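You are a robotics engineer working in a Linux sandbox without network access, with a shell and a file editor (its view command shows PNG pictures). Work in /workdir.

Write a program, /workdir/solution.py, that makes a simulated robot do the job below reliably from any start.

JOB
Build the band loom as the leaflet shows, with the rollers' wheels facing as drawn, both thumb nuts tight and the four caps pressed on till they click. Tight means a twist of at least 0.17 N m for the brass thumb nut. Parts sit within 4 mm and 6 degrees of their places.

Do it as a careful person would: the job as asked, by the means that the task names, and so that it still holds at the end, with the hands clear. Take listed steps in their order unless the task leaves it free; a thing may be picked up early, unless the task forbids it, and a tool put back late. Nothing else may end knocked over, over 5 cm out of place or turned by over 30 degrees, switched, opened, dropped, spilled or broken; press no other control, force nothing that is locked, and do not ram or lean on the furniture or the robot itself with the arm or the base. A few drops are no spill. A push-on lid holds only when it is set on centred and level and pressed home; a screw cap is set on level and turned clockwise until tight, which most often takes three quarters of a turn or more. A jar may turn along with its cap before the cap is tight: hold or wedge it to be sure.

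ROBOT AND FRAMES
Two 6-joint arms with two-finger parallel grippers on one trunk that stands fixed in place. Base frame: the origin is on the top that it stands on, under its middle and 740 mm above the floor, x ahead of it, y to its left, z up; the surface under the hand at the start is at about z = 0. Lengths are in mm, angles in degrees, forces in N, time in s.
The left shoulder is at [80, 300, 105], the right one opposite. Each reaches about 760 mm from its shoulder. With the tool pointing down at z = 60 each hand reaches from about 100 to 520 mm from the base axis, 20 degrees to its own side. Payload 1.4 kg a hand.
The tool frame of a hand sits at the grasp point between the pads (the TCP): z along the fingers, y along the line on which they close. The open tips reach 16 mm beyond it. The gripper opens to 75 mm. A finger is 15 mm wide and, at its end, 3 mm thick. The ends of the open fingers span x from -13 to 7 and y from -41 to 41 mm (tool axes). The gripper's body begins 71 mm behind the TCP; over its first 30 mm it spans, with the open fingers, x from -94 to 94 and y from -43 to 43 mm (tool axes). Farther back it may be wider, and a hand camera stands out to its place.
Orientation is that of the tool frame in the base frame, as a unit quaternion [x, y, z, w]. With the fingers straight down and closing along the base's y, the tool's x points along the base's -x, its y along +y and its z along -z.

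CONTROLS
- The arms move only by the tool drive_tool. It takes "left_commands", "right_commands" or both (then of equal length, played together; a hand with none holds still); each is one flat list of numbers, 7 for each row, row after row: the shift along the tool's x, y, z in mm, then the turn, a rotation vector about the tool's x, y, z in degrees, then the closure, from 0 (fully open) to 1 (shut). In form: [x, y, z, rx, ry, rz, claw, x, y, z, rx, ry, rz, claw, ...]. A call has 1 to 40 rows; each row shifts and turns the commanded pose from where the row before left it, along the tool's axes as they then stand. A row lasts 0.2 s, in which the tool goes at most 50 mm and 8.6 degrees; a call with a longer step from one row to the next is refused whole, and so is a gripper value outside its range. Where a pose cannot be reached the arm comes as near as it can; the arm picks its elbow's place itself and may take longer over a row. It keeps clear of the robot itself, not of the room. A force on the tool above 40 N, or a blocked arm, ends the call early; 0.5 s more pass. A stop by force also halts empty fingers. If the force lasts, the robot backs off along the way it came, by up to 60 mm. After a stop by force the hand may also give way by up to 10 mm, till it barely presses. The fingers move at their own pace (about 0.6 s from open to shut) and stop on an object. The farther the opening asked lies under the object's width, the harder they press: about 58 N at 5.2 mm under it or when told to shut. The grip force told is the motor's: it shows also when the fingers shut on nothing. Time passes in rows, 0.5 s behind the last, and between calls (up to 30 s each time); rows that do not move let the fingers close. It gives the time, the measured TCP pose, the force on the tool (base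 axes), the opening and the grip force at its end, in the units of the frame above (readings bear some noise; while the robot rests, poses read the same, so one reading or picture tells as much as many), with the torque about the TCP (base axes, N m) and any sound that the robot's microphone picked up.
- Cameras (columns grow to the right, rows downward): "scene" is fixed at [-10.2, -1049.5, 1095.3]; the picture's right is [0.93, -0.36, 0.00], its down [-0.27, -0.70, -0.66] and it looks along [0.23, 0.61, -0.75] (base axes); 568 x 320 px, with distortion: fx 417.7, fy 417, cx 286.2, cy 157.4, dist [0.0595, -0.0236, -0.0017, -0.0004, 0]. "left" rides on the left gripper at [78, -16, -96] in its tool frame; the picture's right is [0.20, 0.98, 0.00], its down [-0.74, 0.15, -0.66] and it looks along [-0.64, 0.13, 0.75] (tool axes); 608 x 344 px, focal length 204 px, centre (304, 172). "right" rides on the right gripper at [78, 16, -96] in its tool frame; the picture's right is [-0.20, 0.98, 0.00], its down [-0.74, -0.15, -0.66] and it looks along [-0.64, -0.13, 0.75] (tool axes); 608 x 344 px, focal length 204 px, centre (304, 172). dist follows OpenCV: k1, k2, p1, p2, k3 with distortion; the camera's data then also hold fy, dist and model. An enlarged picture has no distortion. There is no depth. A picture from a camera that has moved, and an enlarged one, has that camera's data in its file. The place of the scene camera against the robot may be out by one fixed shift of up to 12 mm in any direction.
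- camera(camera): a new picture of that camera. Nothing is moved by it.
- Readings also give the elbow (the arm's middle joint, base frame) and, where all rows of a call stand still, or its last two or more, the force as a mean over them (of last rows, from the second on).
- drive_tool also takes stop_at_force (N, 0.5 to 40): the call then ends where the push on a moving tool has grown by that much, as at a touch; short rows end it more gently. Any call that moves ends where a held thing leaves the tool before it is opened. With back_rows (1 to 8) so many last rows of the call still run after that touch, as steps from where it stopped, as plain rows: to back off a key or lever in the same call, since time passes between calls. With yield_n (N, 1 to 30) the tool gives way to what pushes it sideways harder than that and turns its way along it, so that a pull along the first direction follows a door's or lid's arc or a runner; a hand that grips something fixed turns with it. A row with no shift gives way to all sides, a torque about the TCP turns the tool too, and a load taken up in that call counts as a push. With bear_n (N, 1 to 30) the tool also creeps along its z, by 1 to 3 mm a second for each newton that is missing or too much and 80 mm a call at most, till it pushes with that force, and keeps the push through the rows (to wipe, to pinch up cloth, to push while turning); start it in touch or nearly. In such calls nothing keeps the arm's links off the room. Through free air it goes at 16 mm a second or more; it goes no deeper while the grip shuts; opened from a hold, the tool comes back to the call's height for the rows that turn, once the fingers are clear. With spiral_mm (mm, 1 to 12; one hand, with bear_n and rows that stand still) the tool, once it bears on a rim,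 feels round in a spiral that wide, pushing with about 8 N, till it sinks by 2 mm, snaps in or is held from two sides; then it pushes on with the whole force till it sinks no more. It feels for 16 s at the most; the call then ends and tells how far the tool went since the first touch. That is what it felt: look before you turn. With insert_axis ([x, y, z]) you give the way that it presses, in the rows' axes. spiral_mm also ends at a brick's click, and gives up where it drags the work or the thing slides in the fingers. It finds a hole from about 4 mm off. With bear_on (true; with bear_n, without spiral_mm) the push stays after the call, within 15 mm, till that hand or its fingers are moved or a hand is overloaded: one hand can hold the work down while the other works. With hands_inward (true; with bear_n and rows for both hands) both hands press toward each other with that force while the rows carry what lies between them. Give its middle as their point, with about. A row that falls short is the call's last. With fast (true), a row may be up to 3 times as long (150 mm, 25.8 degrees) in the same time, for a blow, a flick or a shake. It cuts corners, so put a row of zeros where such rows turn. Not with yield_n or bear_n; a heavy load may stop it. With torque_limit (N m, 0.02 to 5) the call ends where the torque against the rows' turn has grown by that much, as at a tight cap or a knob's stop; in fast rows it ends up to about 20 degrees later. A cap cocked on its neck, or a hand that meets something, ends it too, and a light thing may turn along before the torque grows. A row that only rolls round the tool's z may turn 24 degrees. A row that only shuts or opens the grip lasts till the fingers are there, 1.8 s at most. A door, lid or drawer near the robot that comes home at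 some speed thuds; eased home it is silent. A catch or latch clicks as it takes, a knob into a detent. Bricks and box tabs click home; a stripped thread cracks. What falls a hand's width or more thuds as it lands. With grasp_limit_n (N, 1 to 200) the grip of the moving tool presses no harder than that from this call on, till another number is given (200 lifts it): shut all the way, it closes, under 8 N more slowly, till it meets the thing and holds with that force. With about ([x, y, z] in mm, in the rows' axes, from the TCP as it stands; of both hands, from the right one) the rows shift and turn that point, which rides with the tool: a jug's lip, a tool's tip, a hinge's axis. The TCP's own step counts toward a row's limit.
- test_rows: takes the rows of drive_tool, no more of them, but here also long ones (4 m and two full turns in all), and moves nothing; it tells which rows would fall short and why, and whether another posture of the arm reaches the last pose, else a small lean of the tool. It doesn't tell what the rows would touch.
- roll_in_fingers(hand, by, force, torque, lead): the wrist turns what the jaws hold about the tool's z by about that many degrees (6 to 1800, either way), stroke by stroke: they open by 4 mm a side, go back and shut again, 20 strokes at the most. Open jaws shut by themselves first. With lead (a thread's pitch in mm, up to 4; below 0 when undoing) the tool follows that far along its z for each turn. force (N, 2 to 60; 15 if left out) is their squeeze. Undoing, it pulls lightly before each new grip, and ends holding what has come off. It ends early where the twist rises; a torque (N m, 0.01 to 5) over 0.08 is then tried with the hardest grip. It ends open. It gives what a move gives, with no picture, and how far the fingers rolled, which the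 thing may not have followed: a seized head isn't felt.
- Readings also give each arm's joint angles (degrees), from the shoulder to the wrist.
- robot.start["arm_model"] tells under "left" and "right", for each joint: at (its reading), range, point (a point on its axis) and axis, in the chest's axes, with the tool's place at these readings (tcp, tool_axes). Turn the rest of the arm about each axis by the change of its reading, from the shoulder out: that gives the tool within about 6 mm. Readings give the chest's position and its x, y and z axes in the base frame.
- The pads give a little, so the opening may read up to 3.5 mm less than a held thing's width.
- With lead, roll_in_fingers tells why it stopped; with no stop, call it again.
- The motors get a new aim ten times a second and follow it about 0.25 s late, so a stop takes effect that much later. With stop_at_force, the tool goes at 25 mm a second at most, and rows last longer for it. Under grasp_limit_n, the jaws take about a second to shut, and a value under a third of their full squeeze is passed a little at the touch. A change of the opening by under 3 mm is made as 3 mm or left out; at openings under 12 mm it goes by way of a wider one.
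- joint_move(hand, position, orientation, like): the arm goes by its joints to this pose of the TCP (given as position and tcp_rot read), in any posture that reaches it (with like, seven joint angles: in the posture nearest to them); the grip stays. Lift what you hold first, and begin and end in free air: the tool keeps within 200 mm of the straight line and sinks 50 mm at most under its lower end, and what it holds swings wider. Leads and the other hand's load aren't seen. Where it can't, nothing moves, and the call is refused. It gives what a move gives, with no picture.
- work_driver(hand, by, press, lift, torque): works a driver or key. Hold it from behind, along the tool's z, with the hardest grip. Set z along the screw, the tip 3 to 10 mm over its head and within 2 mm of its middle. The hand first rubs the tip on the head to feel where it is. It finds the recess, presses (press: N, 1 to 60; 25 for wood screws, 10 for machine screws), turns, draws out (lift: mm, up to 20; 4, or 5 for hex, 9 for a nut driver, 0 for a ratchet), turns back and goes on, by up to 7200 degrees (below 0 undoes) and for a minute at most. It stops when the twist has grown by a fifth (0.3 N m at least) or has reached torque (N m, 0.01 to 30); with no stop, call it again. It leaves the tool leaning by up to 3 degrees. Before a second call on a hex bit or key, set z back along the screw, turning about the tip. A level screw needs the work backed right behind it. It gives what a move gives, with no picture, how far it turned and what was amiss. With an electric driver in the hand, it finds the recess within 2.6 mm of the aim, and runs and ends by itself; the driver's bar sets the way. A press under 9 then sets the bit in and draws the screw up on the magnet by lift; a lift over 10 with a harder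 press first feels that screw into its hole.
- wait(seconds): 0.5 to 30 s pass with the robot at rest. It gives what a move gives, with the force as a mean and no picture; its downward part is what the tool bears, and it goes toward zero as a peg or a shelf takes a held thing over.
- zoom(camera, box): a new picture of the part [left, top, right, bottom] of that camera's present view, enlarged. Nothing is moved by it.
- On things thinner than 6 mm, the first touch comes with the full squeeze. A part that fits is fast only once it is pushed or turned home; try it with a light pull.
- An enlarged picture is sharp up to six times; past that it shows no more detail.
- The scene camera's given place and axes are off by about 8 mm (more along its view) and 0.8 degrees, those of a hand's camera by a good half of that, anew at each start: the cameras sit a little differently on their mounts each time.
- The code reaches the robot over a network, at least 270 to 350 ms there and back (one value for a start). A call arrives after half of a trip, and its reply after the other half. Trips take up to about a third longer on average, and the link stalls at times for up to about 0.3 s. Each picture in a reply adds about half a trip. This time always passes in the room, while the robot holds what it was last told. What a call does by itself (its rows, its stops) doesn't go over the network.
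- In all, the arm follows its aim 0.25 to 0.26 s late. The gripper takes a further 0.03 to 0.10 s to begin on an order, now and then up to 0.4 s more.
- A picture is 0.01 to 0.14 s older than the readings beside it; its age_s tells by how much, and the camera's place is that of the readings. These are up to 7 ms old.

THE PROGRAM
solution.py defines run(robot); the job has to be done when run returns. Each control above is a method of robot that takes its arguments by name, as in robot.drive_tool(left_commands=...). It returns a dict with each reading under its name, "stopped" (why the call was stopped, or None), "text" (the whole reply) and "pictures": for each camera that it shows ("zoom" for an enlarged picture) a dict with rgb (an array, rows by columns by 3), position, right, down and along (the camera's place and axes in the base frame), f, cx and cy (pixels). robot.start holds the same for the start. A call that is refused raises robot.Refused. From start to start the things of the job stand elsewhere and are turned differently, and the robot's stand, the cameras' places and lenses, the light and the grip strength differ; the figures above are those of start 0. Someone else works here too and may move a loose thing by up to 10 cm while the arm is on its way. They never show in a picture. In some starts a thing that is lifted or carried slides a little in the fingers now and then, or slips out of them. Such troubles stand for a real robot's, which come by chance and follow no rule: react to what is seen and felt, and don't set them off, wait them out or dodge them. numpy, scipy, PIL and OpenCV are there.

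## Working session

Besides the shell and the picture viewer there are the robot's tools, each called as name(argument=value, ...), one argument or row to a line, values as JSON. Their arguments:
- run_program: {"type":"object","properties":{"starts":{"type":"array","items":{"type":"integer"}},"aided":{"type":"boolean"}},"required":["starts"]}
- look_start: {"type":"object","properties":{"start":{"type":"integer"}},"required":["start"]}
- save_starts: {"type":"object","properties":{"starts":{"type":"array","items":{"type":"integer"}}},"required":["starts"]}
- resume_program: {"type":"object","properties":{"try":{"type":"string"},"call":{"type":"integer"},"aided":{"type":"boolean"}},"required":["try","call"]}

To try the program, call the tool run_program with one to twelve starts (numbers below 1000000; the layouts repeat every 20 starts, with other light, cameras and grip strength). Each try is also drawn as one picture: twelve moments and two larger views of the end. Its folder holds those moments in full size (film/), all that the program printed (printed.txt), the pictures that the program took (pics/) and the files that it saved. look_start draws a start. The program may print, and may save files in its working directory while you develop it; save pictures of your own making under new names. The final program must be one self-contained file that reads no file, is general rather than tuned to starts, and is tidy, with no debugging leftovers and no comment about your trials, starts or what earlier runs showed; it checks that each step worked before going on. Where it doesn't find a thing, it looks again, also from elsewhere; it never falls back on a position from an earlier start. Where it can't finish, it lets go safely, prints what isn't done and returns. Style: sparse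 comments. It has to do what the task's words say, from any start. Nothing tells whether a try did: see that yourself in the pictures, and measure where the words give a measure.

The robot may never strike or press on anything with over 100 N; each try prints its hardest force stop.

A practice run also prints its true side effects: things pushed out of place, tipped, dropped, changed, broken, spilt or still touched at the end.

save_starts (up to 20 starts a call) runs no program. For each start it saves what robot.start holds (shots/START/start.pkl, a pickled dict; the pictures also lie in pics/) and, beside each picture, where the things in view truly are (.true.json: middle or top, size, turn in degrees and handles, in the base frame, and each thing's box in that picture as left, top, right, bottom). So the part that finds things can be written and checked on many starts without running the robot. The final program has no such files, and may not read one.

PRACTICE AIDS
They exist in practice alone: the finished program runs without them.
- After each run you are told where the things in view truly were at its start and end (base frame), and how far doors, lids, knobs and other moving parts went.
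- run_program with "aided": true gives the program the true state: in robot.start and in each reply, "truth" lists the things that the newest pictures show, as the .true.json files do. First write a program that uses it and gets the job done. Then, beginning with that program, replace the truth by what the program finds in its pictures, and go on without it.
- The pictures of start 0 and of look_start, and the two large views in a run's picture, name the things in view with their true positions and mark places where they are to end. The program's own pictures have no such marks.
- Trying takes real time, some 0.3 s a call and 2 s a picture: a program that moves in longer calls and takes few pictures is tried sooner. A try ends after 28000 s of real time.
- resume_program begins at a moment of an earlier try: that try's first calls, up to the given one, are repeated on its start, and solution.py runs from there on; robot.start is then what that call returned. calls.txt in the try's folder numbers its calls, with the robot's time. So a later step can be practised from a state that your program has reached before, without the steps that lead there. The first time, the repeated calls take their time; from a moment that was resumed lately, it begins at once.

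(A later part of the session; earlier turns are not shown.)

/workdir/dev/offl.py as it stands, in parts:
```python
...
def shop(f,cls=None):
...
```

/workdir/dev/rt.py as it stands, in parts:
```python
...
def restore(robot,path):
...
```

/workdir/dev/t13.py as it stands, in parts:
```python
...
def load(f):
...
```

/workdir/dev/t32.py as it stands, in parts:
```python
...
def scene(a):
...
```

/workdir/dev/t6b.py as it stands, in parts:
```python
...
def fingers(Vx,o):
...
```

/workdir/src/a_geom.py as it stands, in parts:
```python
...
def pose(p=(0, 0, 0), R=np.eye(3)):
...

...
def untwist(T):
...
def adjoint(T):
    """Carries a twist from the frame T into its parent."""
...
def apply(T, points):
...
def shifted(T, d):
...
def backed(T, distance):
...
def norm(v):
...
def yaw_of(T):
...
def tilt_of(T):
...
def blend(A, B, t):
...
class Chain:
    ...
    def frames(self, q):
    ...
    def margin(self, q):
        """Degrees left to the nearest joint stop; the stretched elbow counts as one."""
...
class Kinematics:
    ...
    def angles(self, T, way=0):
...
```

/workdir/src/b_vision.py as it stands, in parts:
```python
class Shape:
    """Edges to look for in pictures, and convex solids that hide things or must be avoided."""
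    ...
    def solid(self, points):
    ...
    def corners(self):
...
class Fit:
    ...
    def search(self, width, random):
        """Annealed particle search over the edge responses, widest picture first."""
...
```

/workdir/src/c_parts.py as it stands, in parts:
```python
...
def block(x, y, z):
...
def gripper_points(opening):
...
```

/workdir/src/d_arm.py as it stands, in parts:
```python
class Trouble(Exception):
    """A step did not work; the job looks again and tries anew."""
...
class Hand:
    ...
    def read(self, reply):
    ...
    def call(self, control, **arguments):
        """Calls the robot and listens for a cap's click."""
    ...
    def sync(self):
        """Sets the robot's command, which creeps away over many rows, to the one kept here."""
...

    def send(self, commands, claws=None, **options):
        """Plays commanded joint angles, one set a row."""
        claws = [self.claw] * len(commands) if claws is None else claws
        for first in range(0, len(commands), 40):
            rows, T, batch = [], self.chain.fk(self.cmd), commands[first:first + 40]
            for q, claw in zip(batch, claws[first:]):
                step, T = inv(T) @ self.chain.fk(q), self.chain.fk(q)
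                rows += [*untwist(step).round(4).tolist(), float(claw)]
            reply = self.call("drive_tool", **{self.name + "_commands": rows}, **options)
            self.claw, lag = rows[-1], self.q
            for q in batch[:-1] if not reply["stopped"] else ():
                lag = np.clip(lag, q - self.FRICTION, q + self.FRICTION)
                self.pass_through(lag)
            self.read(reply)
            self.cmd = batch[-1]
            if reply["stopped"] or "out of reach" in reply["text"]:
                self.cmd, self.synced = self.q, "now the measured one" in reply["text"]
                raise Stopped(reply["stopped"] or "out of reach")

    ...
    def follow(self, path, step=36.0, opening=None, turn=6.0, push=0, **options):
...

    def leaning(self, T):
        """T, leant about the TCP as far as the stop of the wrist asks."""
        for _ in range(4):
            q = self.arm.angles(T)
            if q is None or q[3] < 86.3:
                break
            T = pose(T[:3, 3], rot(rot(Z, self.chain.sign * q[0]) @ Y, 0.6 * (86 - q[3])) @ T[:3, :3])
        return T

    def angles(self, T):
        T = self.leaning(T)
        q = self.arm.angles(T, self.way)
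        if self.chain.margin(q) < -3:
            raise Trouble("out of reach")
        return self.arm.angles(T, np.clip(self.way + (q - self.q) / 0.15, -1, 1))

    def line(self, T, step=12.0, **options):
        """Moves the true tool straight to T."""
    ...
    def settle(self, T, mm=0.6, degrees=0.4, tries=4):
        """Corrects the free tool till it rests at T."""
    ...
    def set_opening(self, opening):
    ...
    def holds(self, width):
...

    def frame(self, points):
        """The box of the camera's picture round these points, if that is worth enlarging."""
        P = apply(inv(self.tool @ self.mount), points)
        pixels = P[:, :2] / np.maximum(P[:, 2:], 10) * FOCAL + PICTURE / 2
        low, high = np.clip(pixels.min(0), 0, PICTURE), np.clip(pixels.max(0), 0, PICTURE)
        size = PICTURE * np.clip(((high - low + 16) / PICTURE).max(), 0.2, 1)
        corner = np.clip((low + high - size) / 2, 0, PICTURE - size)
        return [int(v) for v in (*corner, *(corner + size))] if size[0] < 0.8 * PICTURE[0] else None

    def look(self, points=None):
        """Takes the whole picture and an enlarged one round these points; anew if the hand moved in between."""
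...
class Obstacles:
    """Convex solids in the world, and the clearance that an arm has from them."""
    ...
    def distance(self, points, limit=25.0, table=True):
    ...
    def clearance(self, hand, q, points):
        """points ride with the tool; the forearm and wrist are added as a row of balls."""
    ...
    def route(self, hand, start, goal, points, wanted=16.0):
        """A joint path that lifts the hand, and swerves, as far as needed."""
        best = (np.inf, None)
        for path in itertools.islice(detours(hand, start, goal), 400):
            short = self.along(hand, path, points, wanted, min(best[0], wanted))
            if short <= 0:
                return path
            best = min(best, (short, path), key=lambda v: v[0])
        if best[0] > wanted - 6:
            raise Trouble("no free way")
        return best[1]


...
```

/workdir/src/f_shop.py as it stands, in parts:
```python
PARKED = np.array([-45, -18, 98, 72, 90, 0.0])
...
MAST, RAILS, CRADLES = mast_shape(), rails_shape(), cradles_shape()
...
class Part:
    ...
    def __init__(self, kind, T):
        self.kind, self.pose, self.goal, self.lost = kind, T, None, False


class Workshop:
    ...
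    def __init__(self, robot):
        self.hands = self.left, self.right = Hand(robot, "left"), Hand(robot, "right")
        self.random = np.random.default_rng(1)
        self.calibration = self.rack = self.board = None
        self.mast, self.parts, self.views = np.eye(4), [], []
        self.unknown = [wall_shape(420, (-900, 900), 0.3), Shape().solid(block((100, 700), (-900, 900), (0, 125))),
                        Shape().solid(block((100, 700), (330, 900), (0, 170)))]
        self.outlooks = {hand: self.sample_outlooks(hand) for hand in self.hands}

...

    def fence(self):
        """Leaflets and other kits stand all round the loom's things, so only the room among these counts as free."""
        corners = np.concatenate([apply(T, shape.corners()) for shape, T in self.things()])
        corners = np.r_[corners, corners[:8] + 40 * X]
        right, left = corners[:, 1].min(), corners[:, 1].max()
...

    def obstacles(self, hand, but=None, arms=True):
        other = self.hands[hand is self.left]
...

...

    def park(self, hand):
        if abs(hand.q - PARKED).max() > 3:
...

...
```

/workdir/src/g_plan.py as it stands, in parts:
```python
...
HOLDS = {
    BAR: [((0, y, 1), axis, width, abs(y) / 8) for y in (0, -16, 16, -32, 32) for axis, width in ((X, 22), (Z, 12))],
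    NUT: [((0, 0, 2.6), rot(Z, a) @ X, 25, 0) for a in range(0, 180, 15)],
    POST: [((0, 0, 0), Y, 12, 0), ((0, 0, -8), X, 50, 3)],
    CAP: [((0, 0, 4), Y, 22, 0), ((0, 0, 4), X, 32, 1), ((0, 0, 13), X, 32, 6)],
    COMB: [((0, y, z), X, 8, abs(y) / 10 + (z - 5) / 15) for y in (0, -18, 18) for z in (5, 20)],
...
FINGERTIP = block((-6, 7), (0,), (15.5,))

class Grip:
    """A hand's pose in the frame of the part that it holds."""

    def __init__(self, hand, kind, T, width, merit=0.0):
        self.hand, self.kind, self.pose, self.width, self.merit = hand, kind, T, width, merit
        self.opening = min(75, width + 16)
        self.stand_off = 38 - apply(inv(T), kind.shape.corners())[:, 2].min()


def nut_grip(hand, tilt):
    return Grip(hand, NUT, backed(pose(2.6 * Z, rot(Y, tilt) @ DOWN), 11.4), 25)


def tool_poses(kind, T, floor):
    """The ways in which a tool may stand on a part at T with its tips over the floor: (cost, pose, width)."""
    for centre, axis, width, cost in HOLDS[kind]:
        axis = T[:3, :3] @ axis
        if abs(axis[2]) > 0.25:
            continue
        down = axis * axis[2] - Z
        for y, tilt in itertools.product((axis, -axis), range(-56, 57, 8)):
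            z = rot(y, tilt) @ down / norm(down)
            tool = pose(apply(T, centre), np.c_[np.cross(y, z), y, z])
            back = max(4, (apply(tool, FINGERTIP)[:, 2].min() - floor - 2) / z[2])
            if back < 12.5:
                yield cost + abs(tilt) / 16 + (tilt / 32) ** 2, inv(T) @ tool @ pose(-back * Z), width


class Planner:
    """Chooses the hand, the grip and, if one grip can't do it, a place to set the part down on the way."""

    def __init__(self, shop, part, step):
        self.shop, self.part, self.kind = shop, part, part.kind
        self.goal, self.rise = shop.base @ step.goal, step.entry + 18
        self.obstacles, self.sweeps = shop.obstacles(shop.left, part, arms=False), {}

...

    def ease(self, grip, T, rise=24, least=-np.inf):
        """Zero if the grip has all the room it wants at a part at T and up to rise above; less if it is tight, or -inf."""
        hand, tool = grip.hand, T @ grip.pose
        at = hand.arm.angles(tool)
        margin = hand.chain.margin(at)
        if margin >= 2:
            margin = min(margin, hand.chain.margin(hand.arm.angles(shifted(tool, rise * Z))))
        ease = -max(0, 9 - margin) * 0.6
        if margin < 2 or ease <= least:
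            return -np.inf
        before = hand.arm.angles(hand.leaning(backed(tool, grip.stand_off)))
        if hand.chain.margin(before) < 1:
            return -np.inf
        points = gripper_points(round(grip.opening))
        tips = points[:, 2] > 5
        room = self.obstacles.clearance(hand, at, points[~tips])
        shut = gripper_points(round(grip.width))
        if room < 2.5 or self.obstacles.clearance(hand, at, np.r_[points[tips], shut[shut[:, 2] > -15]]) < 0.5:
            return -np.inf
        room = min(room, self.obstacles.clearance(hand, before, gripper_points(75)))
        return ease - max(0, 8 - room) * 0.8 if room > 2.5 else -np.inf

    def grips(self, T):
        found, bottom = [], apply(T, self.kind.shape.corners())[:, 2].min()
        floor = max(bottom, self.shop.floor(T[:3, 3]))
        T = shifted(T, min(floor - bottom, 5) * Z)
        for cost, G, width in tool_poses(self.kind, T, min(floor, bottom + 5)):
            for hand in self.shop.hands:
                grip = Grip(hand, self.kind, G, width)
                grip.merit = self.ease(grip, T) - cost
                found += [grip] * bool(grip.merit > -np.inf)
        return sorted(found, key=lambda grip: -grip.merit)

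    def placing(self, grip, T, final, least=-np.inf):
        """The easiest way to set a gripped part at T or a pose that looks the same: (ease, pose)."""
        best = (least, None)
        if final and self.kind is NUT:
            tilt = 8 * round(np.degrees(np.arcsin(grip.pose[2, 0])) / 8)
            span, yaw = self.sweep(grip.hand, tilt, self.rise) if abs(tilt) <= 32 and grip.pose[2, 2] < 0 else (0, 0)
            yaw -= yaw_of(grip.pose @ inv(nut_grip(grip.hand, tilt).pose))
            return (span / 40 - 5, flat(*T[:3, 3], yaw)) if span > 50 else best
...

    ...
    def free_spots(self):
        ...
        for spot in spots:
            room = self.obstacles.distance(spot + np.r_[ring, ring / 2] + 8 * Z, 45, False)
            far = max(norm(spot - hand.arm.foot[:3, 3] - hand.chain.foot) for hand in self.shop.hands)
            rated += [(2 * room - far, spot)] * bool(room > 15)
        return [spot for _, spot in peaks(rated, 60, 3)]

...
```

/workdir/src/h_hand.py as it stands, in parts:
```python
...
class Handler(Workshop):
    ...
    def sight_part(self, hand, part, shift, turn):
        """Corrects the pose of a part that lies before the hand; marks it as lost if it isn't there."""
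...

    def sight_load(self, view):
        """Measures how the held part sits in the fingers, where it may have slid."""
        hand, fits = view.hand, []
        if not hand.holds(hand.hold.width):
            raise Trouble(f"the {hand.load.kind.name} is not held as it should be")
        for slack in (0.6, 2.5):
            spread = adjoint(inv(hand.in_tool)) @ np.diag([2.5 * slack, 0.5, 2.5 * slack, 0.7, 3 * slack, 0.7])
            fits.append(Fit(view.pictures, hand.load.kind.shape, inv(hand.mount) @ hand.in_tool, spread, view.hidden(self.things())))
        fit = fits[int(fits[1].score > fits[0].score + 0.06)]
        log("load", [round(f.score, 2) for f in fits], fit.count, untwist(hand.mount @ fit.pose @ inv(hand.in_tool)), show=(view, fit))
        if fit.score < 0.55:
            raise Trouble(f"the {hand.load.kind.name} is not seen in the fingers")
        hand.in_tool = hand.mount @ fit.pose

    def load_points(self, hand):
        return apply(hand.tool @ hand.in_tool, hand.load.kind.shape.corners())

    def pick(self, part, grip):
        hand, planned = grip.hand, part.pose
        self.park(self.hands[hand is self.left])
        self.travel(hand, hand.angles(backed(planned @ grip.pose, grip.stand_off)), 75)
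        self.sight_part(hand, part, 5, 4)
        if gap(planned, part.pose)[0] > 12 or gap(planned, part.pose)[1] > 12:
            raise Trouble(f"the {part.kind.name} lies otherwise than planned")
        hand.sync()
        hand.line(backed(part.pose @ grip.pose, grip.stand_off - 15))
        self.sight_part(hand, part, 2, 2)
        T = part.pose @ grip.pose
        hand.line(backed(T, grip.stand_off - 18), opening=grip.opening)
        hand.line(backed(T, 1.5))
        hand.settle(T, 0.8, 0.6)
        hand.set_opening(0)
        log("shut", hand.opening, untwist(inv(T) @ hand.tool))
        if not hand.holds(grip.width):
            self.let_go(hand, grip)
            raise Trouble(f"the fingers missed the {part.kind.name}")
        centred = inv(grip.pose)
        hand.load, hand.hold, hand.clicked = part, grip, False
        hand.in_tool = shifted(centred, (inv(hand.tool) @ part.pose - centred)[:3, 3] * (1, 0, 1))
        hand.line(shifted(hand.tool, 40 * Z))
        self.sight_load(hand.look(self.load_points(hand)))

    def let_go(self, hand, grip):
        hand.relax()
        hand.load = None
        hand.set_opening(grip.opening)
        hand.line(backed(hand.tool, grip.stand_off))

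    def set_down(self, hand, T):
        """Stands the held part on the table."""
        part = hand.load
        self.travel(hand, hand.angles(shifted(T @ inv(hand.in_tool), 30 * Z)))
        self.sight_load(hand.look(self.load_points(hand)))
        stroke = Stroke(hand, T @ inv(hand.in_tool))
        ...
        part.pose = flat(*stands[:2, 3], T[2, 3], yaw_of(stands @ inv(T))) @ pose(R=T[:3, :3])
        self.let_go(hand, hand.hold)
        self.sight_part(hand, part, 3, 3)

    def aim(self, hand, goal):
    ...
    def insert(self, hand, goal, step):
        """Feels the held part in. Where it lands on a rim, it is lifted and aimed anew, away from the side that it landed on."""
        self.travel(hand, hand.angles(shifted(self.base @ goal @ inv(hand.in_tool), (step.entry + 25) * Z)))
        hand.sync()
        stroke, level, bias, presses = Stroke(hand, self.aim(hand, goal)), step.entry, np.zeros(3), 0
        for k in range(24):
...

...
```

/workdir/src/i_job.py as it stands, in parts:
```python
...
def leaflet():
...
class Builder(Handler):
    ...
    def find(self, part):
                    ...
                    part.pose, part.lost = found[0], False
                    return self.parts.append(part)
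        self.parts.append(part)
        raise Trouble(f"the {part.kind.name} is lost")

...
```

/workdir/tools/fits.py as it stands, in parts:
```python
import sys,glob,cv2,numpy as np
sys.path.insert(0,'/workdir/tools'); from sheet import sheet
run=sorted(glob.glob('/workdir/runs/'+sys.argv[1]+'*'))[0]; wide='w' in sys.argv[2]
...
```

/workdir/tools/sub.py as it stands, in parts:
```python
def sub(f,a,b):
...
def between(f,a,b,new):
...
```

```bash
cd /workdir && cat > dev/why.py <<'E'
"""why.py run/cN kind : why grips fail for the first loose part of that kind"""
exec(open('/workdir/dev/t32.py').read().split("if __name__")[0])
import collections
w=scene(sys.argv[1]); step=[s for s in leaflet() if s.kind.name.startswith(sys.argv[2])][0]
for part in [p for p in w.parts if p.kind is step.kind and p.goal is None]:
    print(part.pose[:3,3],yaw_of(part.pose),tilt_of(part.pose))
    pl=Planner(w,part,step); T=part.pose; bottom=apply(T,part.kind.shape.corners())[:,2].min()
    for cost,G,width in tool_poses(part.kind,T,bottom):
        for hand in w.hands:
            g=Grip(hand,part.kind,G,width); tool=T@G; at=hand.arm.angles(tool); m=hand.chain.margin(at)
            if m<0: continue
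            up=hand.chain.margin(hand.arm.angles(shifted(tool,24*Z))); bef=hand.arm.angles(hand.leaning(backed(tool,g.stand_off)))
            P=gripper_points(round(g.opening)); tips=P[:,2]>5
            print(' ',hand.name,width,'tilt %.0f'%(180-tilt_of(tool)),at.round(),'m %.0f %.0f %.0f'%(m,up,hand.chain.margin(bef)),'room %.1f %.1f %.1f'%(pl.obstacles.clearance(hand,at,P[~tips]),pl.obstacles.clearance(hand,at,P[tips]),pl.obstacles.clearance(hand,bef,gripper_points(75)) if bef is not None else -9),'%.1f'%pl.ease(g,T))
E
python3 dev/why.py 029_start0/c1066 cap | head -30
```

```text
[ 471.21 -653.35    8.44] 144.2538788590561 0.19251660617387312
  right 22 tilt 56 [-44.  33. 105.  -6.  84.  -2.] m 40 39 45 room -24.4 -5.9 -3.8 -inf
  right 22 tilt 48 [-44.  35.  95.   9.  85.  -3.] m 35 34 39 room -7.5 -6.0 11.4 -inf
  right 22 tilt 40 [-43.  39.  83.  25.  86.  -3.] m 29 28 32 room 1.9 -6.4 14.6 -inf
  right 22 tilt 32 [-43.  45.  69.  41.  87.  -3.] m 22 20 24 room -0.2 -6.0 12.4 -inf
  right 22 tilt 24 [-43.  55.  49.  59.  88.  -3.] m 12 9 13 room -2.4 -5.1 9.7 -inf
```

```bash
cd /workdir && cat > solution.py <<'E'
exec(open('/workdir/dev/rt.py').read())
import re
def short(h,path):
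    qs=[h.cmd+(path[0]-h.cmd)*t for t in np.linspace(0.1,1,10)]+list(path[1:])
    rows,T=[],h.chain.fk(h.cmd)
    for p in qs:
        step,T=inv(T)@h.chain.fk(p),h.chain.fk(p); rows+=[*untwist(step).round(4).tolist(),0.0]
    t=h.robot.test_rows(**{h.name+'_commands':rows})['text']
    m=re.search(r'row ([\d, ]+) \(',t)
    return [int(x) for x in m.group(1).split(',')] if m else [],t
def run(robot):
    robot,w,e=restore(robot,'029_start7/c121')
    for h in w.hands: w.park(h)
    step=e['steps'][1]; part=[p for p in w.parts if p.kind is NUT and p.pose[0,3]<200][0]
    pl=Planner(w,part,step); out=[]
    for g in pl.grips(part.pose):
        h=g.hand; T=part.pose@g.pose
        path=[h.arm.angles(h.leaning(backed(T,g.stand_off))),h.arm.angles(T),h.arm.angles(h.leaning(shifted(T,40*Z)))]
        s,t=short(h,path); out.append((h.name,g.merit,180-tilt_of(T),path,s,t))
        if len(out)>330: break
    pickle.dump(out,open('out.pkl','wb')); print(len(out),out[-1][-1][:200])
E
```

```text
(no output)
```

resume_program(
  try="runs/029_start7",
  call=121,
)

```text
start 7: the program ran to its end; ended at 299 s after 154 calls; force stops 0; side effects: none; picture: runs/031_start7/film.png
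truly, at the start (base frame, mm): notched loom post middle [189.0, 196.0, 54.0], turned -90.0 degrees; notched loom post middle [254.0, 195.0, 54.0], turned -90.0 degrees; notched loom post middle [189.0, 114.0, 54.0], turned -90.0 degrees; notched loom post middle [254.0, 113.0, 54.0], turned -90.0 degrees; green cloth roller middle [276.0, -388.0, 30.0], turned -90.0 degrees; red warp roller middle [276.0, -460.0, 30.0], turned -90.0 degrees; white warp comb middle [364.0, 106.0, 47.0], turned -90.0 degrees; orange card pack middle [354.0, 190.0, 37.0], turned -90.0 degrees; brown clamp bar middle [411.0, -439.0, 14.0], turned 127.0 degrees; black post cap middle [409.0, -142.0, 10.0], turned 144.0 degrees; black post cap middle [174.0, -91.0, 10.0], turned 75.0 degrees; black post cap middle [435.0, -303.0, 10.0], turned 65.0 degrees; black post cap middle [417.0, -245.0, 10.0], turned -95.0 degrees; brass thumb nut middle [412.0, -543.0, 7.0], turned 161.0 degrees; brass thumb nut middle [150.0, -285.0, 7.0], turned -66.0 degrees; wooden top ring middle [392.0, 380.0, 22.0], turned -90.0 degrees
truly, at the end (base frame, mm): notched loom post middle [189.0, 196.0, 54.0], turned -90.0 degrees; notched loom post middle [254.0, 195.0, 54.0], turned -90.0 degrees; notched loom post middle [189.0, 114.0, 54.0], turned -90.0 degrees; notched loom post middle [254.0, 113.0, 54.0], turned -90.0 degrees; green cloth roller middle [276.0, -388.0, 30.0], turned -90.0 degrees; red warp roller middle [276.0, -460.0, 30.0], turned -90.0 degrees; white warp comb middle [364.0, 106.0, 47.0], turned -90.0 degrees; orange card pack middle [354.0, 190.0, 37.0], turned -90.0 degrees; brown clamp bar middle [282.0, -74.0, 73.0], turned 90.0 degrees; black post cap middle [409.0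, -142.0, 10.0], turned 144.0 degrees; black post cap middle [174.0, -91.0, 10.0], turned 75.0 degrees; black post cap middle [435.0, -303.0, 10.0], turned 65.0 degrees; black post cap middle [417.0, -245.0, 10.0], turned -95.0 degrees; brass thumb nut middle [412.0, -543.0, 7.0], turned 161.0 degrees; brass thumb nut middle [150.0, -285.0, 7.0], turned -66.0 degrees; brass dome nut middle [224.0, 435.0, 17.0], turned 90.0 degrees
152 right hand would fall short: row 6, 7, 8, 9, 10, 11, 12 (row 6: the arm would meet the robot's body; short by 31.0 mm and 16.0 degrees; no clear posture reaches the last pose from here)
```

```bash
cd /workdir && python3 - <<'E'
exec(open('/workdir/dev/replay.py').read())
out=pickle.load(open('runs/031_start7/out.pkl','rb'))
import collections
print(collections.Counter((o[0],round(o[2]),len(o[4])>0) for o in out))
for o in out:
    if not set(o[4])&{10,11}: print(o[0],round(o[1],1),round(o[2]),o[3][0].round(),o[3][1].round(),o[4])
E
```

```text
Counter({('right', 8, True): 37, ('right', 16, True): 32, ('right', 24, True): 29, ('right', 0, True): 20, ('right', 32, True): 15, ('right', 40, True): 10, ('left', 40, True): 3, ('right', 16, False): 2, ('left', 32, True): 2, ('right', 8, False): 1, ('right', 24, False): 1})
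right -0.6 8 [ -7. -26. 142.  67.  90.  21.] [ -6. -24. 150.  59.  90.  22.] []
right -1.2 16 [-19. -18. 141.  68.  87.  24.] [-18. -16. 148.  60.  86.  25.] []
right -1.2 16 [-10. -15. 139.  68.  88.  17.] [ -9. -14. 146.  59.  88.  19.] []
right -5.0 24 [-13.  -5. 135.  70.  87.  15.] [-11.  -4. 143.  61.  86.  16.] []
right -5.9 24 [-32. -11. 140.  69.  83.  24.] [-30. -10. 148.  60.  82.  27.] [12]
```

```bash
cd /workdir && cat tools/sub.py; cat runs/029_start*/log.txt | awk '/ plan /{k=$3} / load /{gsub(/[][,]/,""); print k,$3,$5}' | python3 -c "
import sys,collections,numpy as np
d=collections.defaultdict(list)
for l in sys.stdin:
    k,s,n=l.split(); d[k].append((float(s),int(n)))
for k,v in d.items():
    v=np.array(v); print(k,len(v),np.percentile(v[:,0],[0,5,25,50]).round(2),np.percentile(v[:,1],[0,5,50]))
"; sed -n 1,74p src/a_geom.py | grep -A3 "^def \(grid\|block\|peaks\|shifted\|backed\|flat\)"; sed -n '/def sweep/,/^class Fit/p' src/b_vision.py; sed -n '/^class Fit/,$p' src/b_vision.py
```

```text
def sub(f,a,b):
    f='/workdir/src/'+f if '/' not in f else f
    s=open(f).read(); assert s.count(a)==1,(f,a,s.count(a)); open(f,'w').write(s.replace(a,b))
def between(f,a,b,new):
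    f='/workdir/src/'+f; s=open(f).read(); i=s.index(a); j=s.index(b,i) if b else len(s); open(f,'w').write(s[:i]+new+s[j:])
bar 46 [0.83 0.84 0.94 0.99] [45.   48.25 75.  ]
nut 106 [0.52 0.87 0.94 0.98] [45.  45.5 52. ]
post 105 [0.4  0.92 0.96 0.98] [18.  29.2 61. ]
green 19 [0.7  0.7  0.74 0.77] [ 80.   82.7 118. ]
red 15 [0.63 0.63 0.66 0.68] [ 89.   94.6 170. ]
cap 53 [0.89 0.91 0.94 0.97] [43. 51. 67.]
comb 18 [0.94 0.95 0.96 0.97] [16.   16.85 35.  ]
card 10 [0.85 0.88 0.91 0.92] [13.  18.4 34. ]
def flat(x, y, z, yaw):
    return pose((x, y, z), rot(Z, yaw))


--
def shifted(T, d):
    return pose(T[:3, 3] + d, T[:3, :3])


def backed(T, distance):
    return T @ pose(-distance * Z)


    def sweep(self, camera, shape, rest, places, yaws, slack, hidden):
        """Scores a shape that rests so, at these places and turns; gives (score, place, yaw)."""
        maps, back, found = self.edge_maps(slack), inv(camera), []
        tiles = np.unique(places[:, :2] // 90, axis=0, return_inverse=True)[1].ravel()
        for tile in range(tiles.max() + 1):
            here = places[tiles == tile]
            middle, scores = here.mean(0), []
            for yaw in yaws:
                T = back @ flat(*middle, yaw) @ rest
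                edges = shape.seen_from(inv(T)[:3, 3])
                edges = edges[::1 + len(edges) // 110]
                P = apply(T, edges[:, 0])
                tangent = self.project(P + 0.1 * edges[:, 1] @ T[:3, :3].T) - self.project(P)
                turn = np.rint(np.arctan2(tangent[:, 1], tangent[:, 0]) * 8 / np.pi + 4).astype(int) % 8
                weight = norm(tangent) / norm(tangent).sum()
                u, v = np.rint(self.project(P + ((here - middle) @ camera[:3, :3])[:, None])).astype(int).T
                u, v = np.clip(u, 0, self.size[0] - 1), np.clip(v, 0, self.size[1] - 1)
                scores.append(weight @ np.where(hidden[v, u], 0.08, maps[turn[:, None], v, u]))
            found += zip(np.max(scores, 0), here, np.asarray(yaws)[np.argmax(scores, 0)])
        return found


def peaks(found, apart, count):
    """The best of (score, place, ...) that lie apart from each other."""
    best = []
    for item in sorted(found, key=lambda item: -item[0]):
        if all(norm(item[1] - other[1]) > apart for other in best):
            best.append(item)
            if len(best) == count:
                break
    return best


def grid(x, y, step, z=0.0):
    return block(np.arange(x[0], x[1] + 0.1, step), np.arange(y[0], y[1] + 0.1, step), (z,))


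class Fit:
class Fit:
    """Pose of a shape in the camera's frame, fitted to the edges in pictures from one place.

    spread maps unit noise to twists in the shape's frame and says how far off the guess may be.
    hidden tells which points in the camera's frame other things cover."""

    def __init__(self, pictures, shape, guess, spread, hidden=None, keep=None):
        self.pictures, self.shape, self.hidden, self.keep = pictures, shape, hidden, keep
        self.guess, self.spread, self.pose = guess, spread, guess
        self.x, self.score, self.count = np.zeros(spread.shape[1]), 0.0, 0
        self.cov = spread @ spread.T
        random = np.random.default_rng(0)
        for width in (1.0, 0.25):
            if not self.search(width, random):
                return
        for sigma in (1.5, 1.0, 0.7):
            if not self.polish(sigma):
                return

    def move(self, x):
        self.x, self.pose = x, self.guess @ twist(self.spread @ x)

    def samples(self, pictures):
        point, along, bright = self.shape.seen_from(inv(self.pose)[:3, 3]).transpose(1, 0, 2)
        P, R = apply(self.pose, point), self.pose[:3, :3]
        free = P[:, 2] > 20
        if self.hidden:
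            free &= ~self.hidden(P)
        if self.keep:
            free &= self.keep(point)
        for picture in pictures:
            pixels = picture.project(P)
            tangent = picture.project(P + 0.1 * along @ R.T) - pixels
            use = free & picture.inside(pixels) & (norm(tangent) > 0.02 * picture.f / np.maximum(P[:, 2], 1))
            if use.sum() < 2:
                continue
            free = free & ~use
            p, pixels = P[use], pixels[use]
            normal = tangent[use, ::-1] * (-1, 1) / norm(tangent[use])[:, None]
            push = np.c_[normal, -(normal * p[:, :2]).sum(1) / p[:, 2]] * (picture.f / p[:, 2:]) @ R
            J = np.c_[push, np.radians(np.cross(point[use], push))]
            yield picture, pixels, normal, np.sign((push * bright[use]).sum(1)), J

    def search(self, width, random):
        """Annealed particle search over the edge responses, widest picture first."""
        found = list(self.samples(self.pictures[::-1] if width == 1 else self.pictures))
        if sum(len(f[1]) for f in found) < 8:
            return False
        J = np.concatenate([f[4] for f in found]) @ self.spread
        reach = int(np.clip(3 * width * np.percentile(norm(J), 80), 5, 70))
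        strength = np.concatenate([f[0].edge_peaks(*f[1:4], reach)[0] for f in found])
        some = random.permutation(len(J))[:220]
        J, strength = J[some], strength[some]
        s = np.arange(2 * reach + 1)
        cloud = random.normal(size=(2500, len(self.x))) * width
        cloud[0] = 0
        shape = np.linalg.cholesky(np.linalg.inv(J.T @ J / len(J) + np.eye(len(self.x)) * (reach / width / 8) ** 2))
        for sigma in np.geomspace(max(reach / 8, 1.3), 1.2, 5):
            field = (strength[:, None, :] * np.exp(-0.5 * ((s[:, None] - s) / sigma) ** 2).astype("f")).max(2)
            field = np.pad(field, ((0, 0), (1, 1)))
            place = np.clip(np.rint(cloud @ J.T).astype(int) + reach + 1, 0, 2 * reach + 2)
            score = field[np.arange(len(J)), place].mean(1) - 0.004 * ((cloud + self.x) ** 2).sum(1)
            best = cloud[np.argsort(-score)[:40]]
            noise = random.normal(size=(1200, len(self.x))) @ shape.T * sigma * 0.6
            cloud = np.concatenate([best, np.repeat(best, 30, axis=0) + noise])
        self.move(self.x + best[0])
        return True

    def polish(self, sigma):
        found = list(self.samples(self.pictures))
        if sum(len(f[1]) for f in found) < 8:
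            self.score = 0.0
            return False
        peaks = [f[0].edge_peaks(*f[1:4], 5) for f in found]
        strength, place = (np.concatenate(v) for v in zip(*peaks))
        J = np.concatenate([f[4] for f in found]) @ self.spread
        noise = np.concatenate([np.hypot(1.2, 0.5 * norm(f[4][:, :3])) for f in found])
        rows, step = np.arange(len(J)), np.zeros(len(self.x))
        for _ in range(5):
            off = place - (J @ step)[:, None]
            weight = strength * np.exp(-0.5 * (off / (sigma * noise[:, None] / 1.2)) ** 2)
            k = weight.argmax(1)
            w = weight[rows, k] / noise ** 2
            H = (J.T * w) @ J + np.eye(len(step))
            step = np.linalg.solve(H, (J.T * w) @ place[rows, k] - self.x)
        self.move(self.x + step)
        self.cov = self.spread @ np.linalg.inv(H) @ self.spread.T
        self.count = len(J)
        self.score = float(((strength > 0.15) & (abs(off) < 0.9 * noise[:, None])).any(1).mean())
        return True
```

```bash
cd /workdir && cat > /tmp/e1.py <<'E'
import sys; sys.path.insert(0,'/workdir/tools')
from sub import *
# --- arm
sub('d_arm.py','''        claws = [self.claw] * len(commands) if claws is None else claws
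        for first in range(0, len(commands), 40):
            rows, T, batch = [], self.chain.fk(self.cmd), commands[first:first + 40]
            for q, claw in zip(batch, claws[first:]):
                step, T = inv(T) @ self.chain.fk(q), self.chain.fk(q)
                rows += [*untwist(step).round(4).tolist(), float(claw)]
            reply = self.call("drive_tool", **{self.name + "_commands": rows}, **options)
            self.claw, lag = rows[-1], self.q
''','''        for first in range(0, len(commands), 40):
            batch, lag = commands[first:first + 40], self.q
            reply = self.call("drive_tool", **self.steps(batch), **options)
''')
sub('d_arm.py','''    def send(self, commands, claws=None, **options):
''','''    def steps(self, commands):
        """The robot's rows for these commanded joint angles."""
        poses, claw = [self.chain.fk(q) for q in (self.cmd, *commands)], float(np.clip(self.claw, 0, 1))
        return {self.name + "_commands": [v for A, B in zip(poses, poses[1:]) for v in (*untwist(inv(A) @ B).round(4).tolist(), claw)]}

    def folded(self, q):
        """Whether the hand comes so near its own shoulder that it may meet the arm."""
        return q[2] > 126 + 0.6 * max(0, 65 - q[3])

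    def reaches(self, path):
        """Asks the robot, where there is doubt, whether the arm stays clear of itself along this path."""
        count = max(2, 30 // len(path))
        rows = [q + (0, 0, 1.2, 0, 0, 0) for a, b in zip(path, path[1:]) for q in np.linspace(a, b, count + 1)[1:]]
        if not any(self.folded(q) for q in (path[0], *rows)):
            return True
        text = self.call("test_rows", **self.steps([*np.linspace(self.cmd, path[0], 9)[1:], *rows]))["text"]
        short = re.search(r"fall short: row ([\\d, ]+)", text)
        return not short or max(map(int, re.findall(r"\\d+", short[1]))) <= 8 + (norm(path[0] - self.q) < 1)

    def send(self, commands, **options):
''')
between('d_arm.py','    def leaning(self, T):','    def angles(self, T):','''    def leaning(self, T):
        """T, leant outward about the TCP as far as the stop of the wrist and the arm's length ask."""
        across = np.cross(T[:3, 3] - self.chain.foot, Z)
        for _ in range(8):
            q = self.arm.angles(T)
            lean = 3 if q is None or q[2] < 26 else 0.6 * (q[3] - 86)
            if lean < 0.18:
                break
            T = pose(T[:3, 3], rot(across / norm(across), lean) @ T[:3, :3])
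        return T

''')
sub('d_arm.py','''            if short <= 0:
                return path
''','''            if short < best[0] and not hand.reaches(path):
                continue
            if short <= 0:
                return path
''')
sub('d_arm.py','''            if short < best[0] and not''','''            if short < min(best[0], wanted) and not''')
# --- shop
between('f_shop.py','    def fence(self):','        corners = np.r_[corners','''    def fence(self):
        """Leaflets and other kits stand all round the loom's things, so only the room where these have lain counts as free."""
        corners = self.room = np.concatenate([apply(T, shape.corners()) for shape, T in self.things()] + [self.room])
''')
sub('f_shop.py','self.mast, self.parts, self.views = np.eye(4), [], []','self.mast, self.room, self.parts, self.views = np.eye(4), np.zeros((0, 3)), [], []')
between('f_shop.py','    def obstacles(self, hand','    def park(self','''    def obstacles(self, hand, but=None, parked=False):
        other = self.hands[hand is self.left]
        q = PARKED if parked else other.q
        joints, arm, cube = apply(other.arm.foot, other.chain.frames(q)[0]), Shape(), block(*[(-50, 50)] * 3)
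        for a, b in zip(joints[:4], joints[1:5]):
            arm.solid(np.r_[a + cube, b + cube])
        arm.solid(apply(other.arm.tool(q), gripper_points(75)))
        return Obstacles(self.things(but) + [(MAST, self.mast)] + [(shape, np.eye(4)) for shape in (arm, *self.unknown)])

    def travel(self, hand, q, opening=None):
        points = gripper_points(round(max(hand.opening, opening or 0)))
        if hand.load:
            corners = apply(hand.in_tool, hand.load.kind.shape.corners())
            points = np.r_[points, corners, corners - hand.slide() * hand.tool[2, :3]]
        hand.sync()
        hand.follow(self.obstacles(hand).route(hand, hand.q, q, points)[1:], opening=opening)

''')
sub('d_arm.py','''    def frame(self, points):''','''    def slide(self):
        """How far the held part could slide down and still be held."""
        top = apply(self.tool @ self.in_tool, self.load.kind.shape.corners())[:, 2].max()
        return np.clip(top - self.tool[2, 3] + 4, 0, 40) * (self.load.kind in (POST, COMB, PACK))

    def frame(self, points):''')
sub('f_shop.py','self.kind, self.pose, self.goal, self.lost = kind, T, None, False','self.kind, self.pose, self.goal, self.lost, self.tried = kind, T, None, False, []')
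# --- planner
between('g_plan.py','class Grip:','def nut_grip','''class Grip:
    """A hand's pose in the frame of the part that it holds. Closing askew, it first turns the part on the table."""

    def __init__(self, hand, kind, T, width, askew=None):
        self.hand, self.pose, self.width, self.merit = hand, T, width, 0.0
        self.askew, self.approach = askew is not None, T if askew is None else askew
        self.opening = min(75, width + 16 + 0.8 * gap(T, self.approach)[1])
        self.stand_off = 38 - apply(inv(T), kind.shape.corners())[:, 2].min()


''')
between('g_plan.py','def tool_poses','class Planner','''def tool_poses(kind, T, floor):
    """The ways in which a tool may stand on a part at T with its tips over the floor: (cost, pose, width, pose askew)."""
    for centre, axis, width, cost in HOLDS[kind]:
        axis = T[:3, :3] @ axis
        if abs(axis[2]) > 0.25:
            continue
        down = axis * axis[2] - Z
        for y, tilt in itertools.product((axis, -axis), range(-56, 57, 8)):
            z = rot(y, tilt) @ down / norm(down)
            tool = pose(apply(T, centre), np.c_[np.cross(y, z), y, z])
            back = max(4, (apply(tool, FINGERTIP)[:, 2].min() - floor - 2) / z[2])
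            if back < 12.5:
                worth, G = cost + abs(tilt) / 16 + (tilt / 32) ** 2, inv(T) @ backed(tool, back)
                yield worth, G, width, None
                for skew in (-45, -25, 25, 45) if kind is BAR and 16 < abs(tilt) < 48 and abs(centre[1]) < 30 else ():
                    yield worth + 8 + abs(skew) / 5, G, width, inv(T) @ backed(pose(tool[:3, 3], rot(Z, skew) @ tool[:3, :3]), back)


''')
sub('g_plan.py','''        self.obstacles, self.sweeps = shop.obstacles(shop.left, part, arms=False), {}''','''        self.obstacles, self.sweeps = {hand: shop.obstacles(hand, part, True) for hand in shop.hands}, {}''')
between('g_plan.py','    def ease(self','    def placing(self','''    def ease(self, grip, T, rise=24, least=-np.inf):
        """Zero if the grip has all the room it wants at a part at T and up to rise above; less if it is tight, or -inf."""
        hand, tool, obstacles = grip.hand, T @ grip.pose, self.obstacles[grip.hand]
        at = above = hand.arm.angles(tool)
        margin = hand.chain.margin(at)
        if margin >= 2:
            above = hand.arm.angles(shifted(tool, rise * Z))
            margin = min(margin, hand.chain.margin(above))
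        ease = -max(0, 9 - margin) * 0.6
        if margin < 2 or ease <= least:
            return -np.inf
        before = hand.arm.angles(hand.leaning(backed(tool, grip.stand_off)))
        if hand.chain.margin(before) < 1:
            return -np.inf
        points = gripper_points(round(grip.opening))
        tips = points[:, 2] > 5
        room = obstacles.clearance(hand, at, points[~tips])
        shut = gripper_points(round(grip.width))
        if room < 2.5 or obstacles.clearance(hand, at, np.r_[points[tips], shut[shut[:, 2] > -15]]) < 0.5:
            return -np.inf
        room = min(room, obstacles.clearance(hand, before, gripper_points(75)))
        ease -= max(0, 8 - room) * 0.8 + 3 * hand.folded(at)
        return ease if room > 2.5 and ease > least and hand.reaches([before, at, above]) else -np.inf

    def swings_free(self, grip, T):
        """Whether a part at T meets nothing as the fingers turn it."""
        things, turned = Obstacles(self.shop.things(self.part)), T @ grip.approach @ inv(grip.pose)
        corners = self.kind.shape.corners()
        return all(things.distance(apply(blend(T, turned, t), corners) + 2 * Z, table=False) > 1 for t in (0.5, 1))

    def grips(self, T):
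        found, bottom = [], apply(T, self.kind.shape.corners())[:, 2].min()
        floor = max(bottom, self.shop.floor(T[:3, 3]))
        T = shifted(T, min(floor - bottom, 5) * Z)
        for cost, G, width, askew in tool_poses(self.kind, T, min(floor, bottom + 5)):
            for hand in self.shop.hands:
                grip = Grip(hand, self.kind, G, width, askew)
                cost_here = cost + 3 * sum(other.hand is hand and max(gap(other.approach, grip.approach)) < 6 for other in self.part.tried)
                grip.merit = self.ease(grip, T @ grip.approach @ inv(G)) - cost_here
                found += [grip] * bool(grip.merit > -np.inf and (not grip.askew or self.swings_free(grip, T)))
        return sorted(found, key=lambda grip: -grip.merit)

''')
sub('g_plan.py','''            room = self.obstacles.distance(spot + np.r_[ring, ring / 2] + 8 * Z, 45, False)
            far = max(norm(spot - hand.arm.foot[:3, 3] - hand.chain.foot) for hand in self.shop.hands)
            rated += [(2 * room - far, spot)] * bool(room > 15)''','''            room = self.obstacles[self.shop.left].distance(spot + np.r_[ring, ring / 2] + 8 * Z, 45, False)
            near, far = sorted(norm(spot - hand.arm.foot[:3, 3] - hand.chain.foot) for hand in self.shop.hands)
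            rated += [(2 * room - far, spot)] * bool(room > 15 and near > 215)''')
# --- handler
between('h_hand.py','    def sight_load(self','    def load_points','''    def sight_load(self, view):
        """Measures how the held part sits in the fingers, where it may have slid."""
        hand, hidden = view.hand, view.hidden(self.things())
        if not hand.holds(hand.hold.width):
            raise Trouble(f"the {hand.load.kind.name} is not held as it should be")

        def fit_from(T, slack):
            spread = adjoint(inv(T)) @ np.diag([2.5 * slack, 0.5, 2.5 * slack, 0.7, 3 * slack, 0.7])
            return Fit(view.pictures, hand.load.kind.shape, inv(hand.mount) @ T, spread, hidden)

        fit, wide = fit_from(hand.in_tool, 0.6), fit_from(hand.in_tool, 2.5)
        fit = wide if wide.score > fit.score + 0.06 else fit
        for drop, turn in itertools.product(np.arange(0, 1.4 * hand.slide(), 9), (0, -15, 15)):
            if fit.score < 0.9:
                slid = fit_from(shifted(pose(R=rot(Y, turn)) @ hand.in_tool, -drop * hand.tool[2, :3] * (1, 0, 1)), 2)
                fit = slid if slid.score > max(fit.score + 0.05, 0.8) and slid.count > 15 else fit
        log("load", round(fit.score, 2), fit.count, untwist(hand.mount @ fit.pose @ inv(hand.in_tool)), show=(view, fit))
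        if fit.score < (0.55 if hand.load.kind in (GREEN, RED) else 0.65):
            raise Trouble(f"the {hand.load.kind.name} is not seen in the fingers")
        hand.in_tool = hand.mount @ fit.pose

''')
between('h_hand.py','    def pick(self','    def let_go','''    def pick(self, part, grip):
        hand, planned = grip.hand, part.pose
        part.tried.append(grip)
        self.park(self.hands[hand is self.left])
        self.travel(hand, hand.angles(backed(planned @ grip.approach, grip.stand_off)), 75)
        self.sight_part(hand, part, 5, 4)
        if gap(planned, part.pose)[0] > 12 or gap(planned, part.pose)[1] > 12:
            raise Trouble(f"the {part.kind.name} lies otherwise than planned")
        hand.sync()
        hand.line(backed(part.pose @ grip.approach, grip.stand_off - 15))
        self.sight_part(hand, part, 2, 2)
        T = part.pose @ grip.approach
        hand.line(backed(T, grip.stand_off - 18), opening=grip.opening)
        hand.line(backed(T, 1.5))
        hand.settle(T, 0.8, 0.6)
        hand.set_opening(0)
        centred = inv(grip.pose)
        part.pose = T @ centred
        log("shut", hand.opening, untwist(inv(T) @ hand.tool))
        if not hand.holds(grip.width):
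            self.let_go(hand, grip)
            raise Trouble(f"the fingers missed the {part.kind.name}")
        hand.load, hand.hold, hand.clicked = part, grip, False
        hand.in_tool = shifted(centred, (inv(hand.tool) @ part.pose - centred)[:3, 3] * (1, 0, 1))
        hand.line(shifted(hand.tool, (40 + hand.slide()) * Z))
        self.sight_load(hand.look(self.load_points(hand)))

    def hover(self, hand, T, height):
        """Carries the held part to above T, so high that it hits nothing should it slide down in the fingers."""
        self.travel(hand, hand.angles(shifted(T @ inv(hand.in_tool), (height + max(25, 12 + hand.slide())) * Z)))
        hand.sync()

''')
sub('h_hand.py','''        self.travel(hand, hand.angles(shifted(T @ inv(hand.in_tool), 30 * Z)))
''','''        self.hover(hand, T, 5)
''')
sub('h_hand.py','''        self.travel(hand, hand.angles(shifted(self.base @ goal @ inv(hand.in_tool), (step.entry + 25) * Z)))
        hand.sync()
''','''        self.hover(hand, self.base @ goal, step.entry)
''')
sub('h_hand.py','''        self.let_go(hand, hand.hold)
        self.sight_part(hand, part, 3, 3)''','''        self.let_go(hand, hand.hold)
        part.tried = []
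        self.sight_part(hand, part, 3, 3)''')
sub('i_job.py','''                    return self.parts.append(part)
''','''                    self.parts.append(part)
                    return self.fence()
''')
E
python3 /tmp/e1.py && grep -n "Grip(" src/*.py && grep -n "claws\|\.send(" src/*.py | head -20
```

```text
src/g_plan.py:25:    return Grip(hand, NUT, backed(pose(2.6 * Z, rot(Y, tilt) @ DOWN), 11.4), 25)
src/g_plan.py:105:                grip = Grip(hand, self.kind, G, width, askew)
src/d_arm.py:168:        self.send(self.rows([self.cmd, commands[0]], 46, 8.3) + commands[1:], **options)
src/d_arm.py:213:            self.send(self.rows([self.cmd, q], 12) + [q])
src/d_arm.py:219:            self.send(self.rows([self.cmd, self.q], 6) + [self.q])
src/d_arm.py:225:        self.send([self.cmd])
src/h_hand.py:34:        self.hand.send(commands[1:])
src/h_hand.py:56:        self.hand.send(self.hand.rows([self.hand.cmd, q], 4.5, 3) + [q])
```

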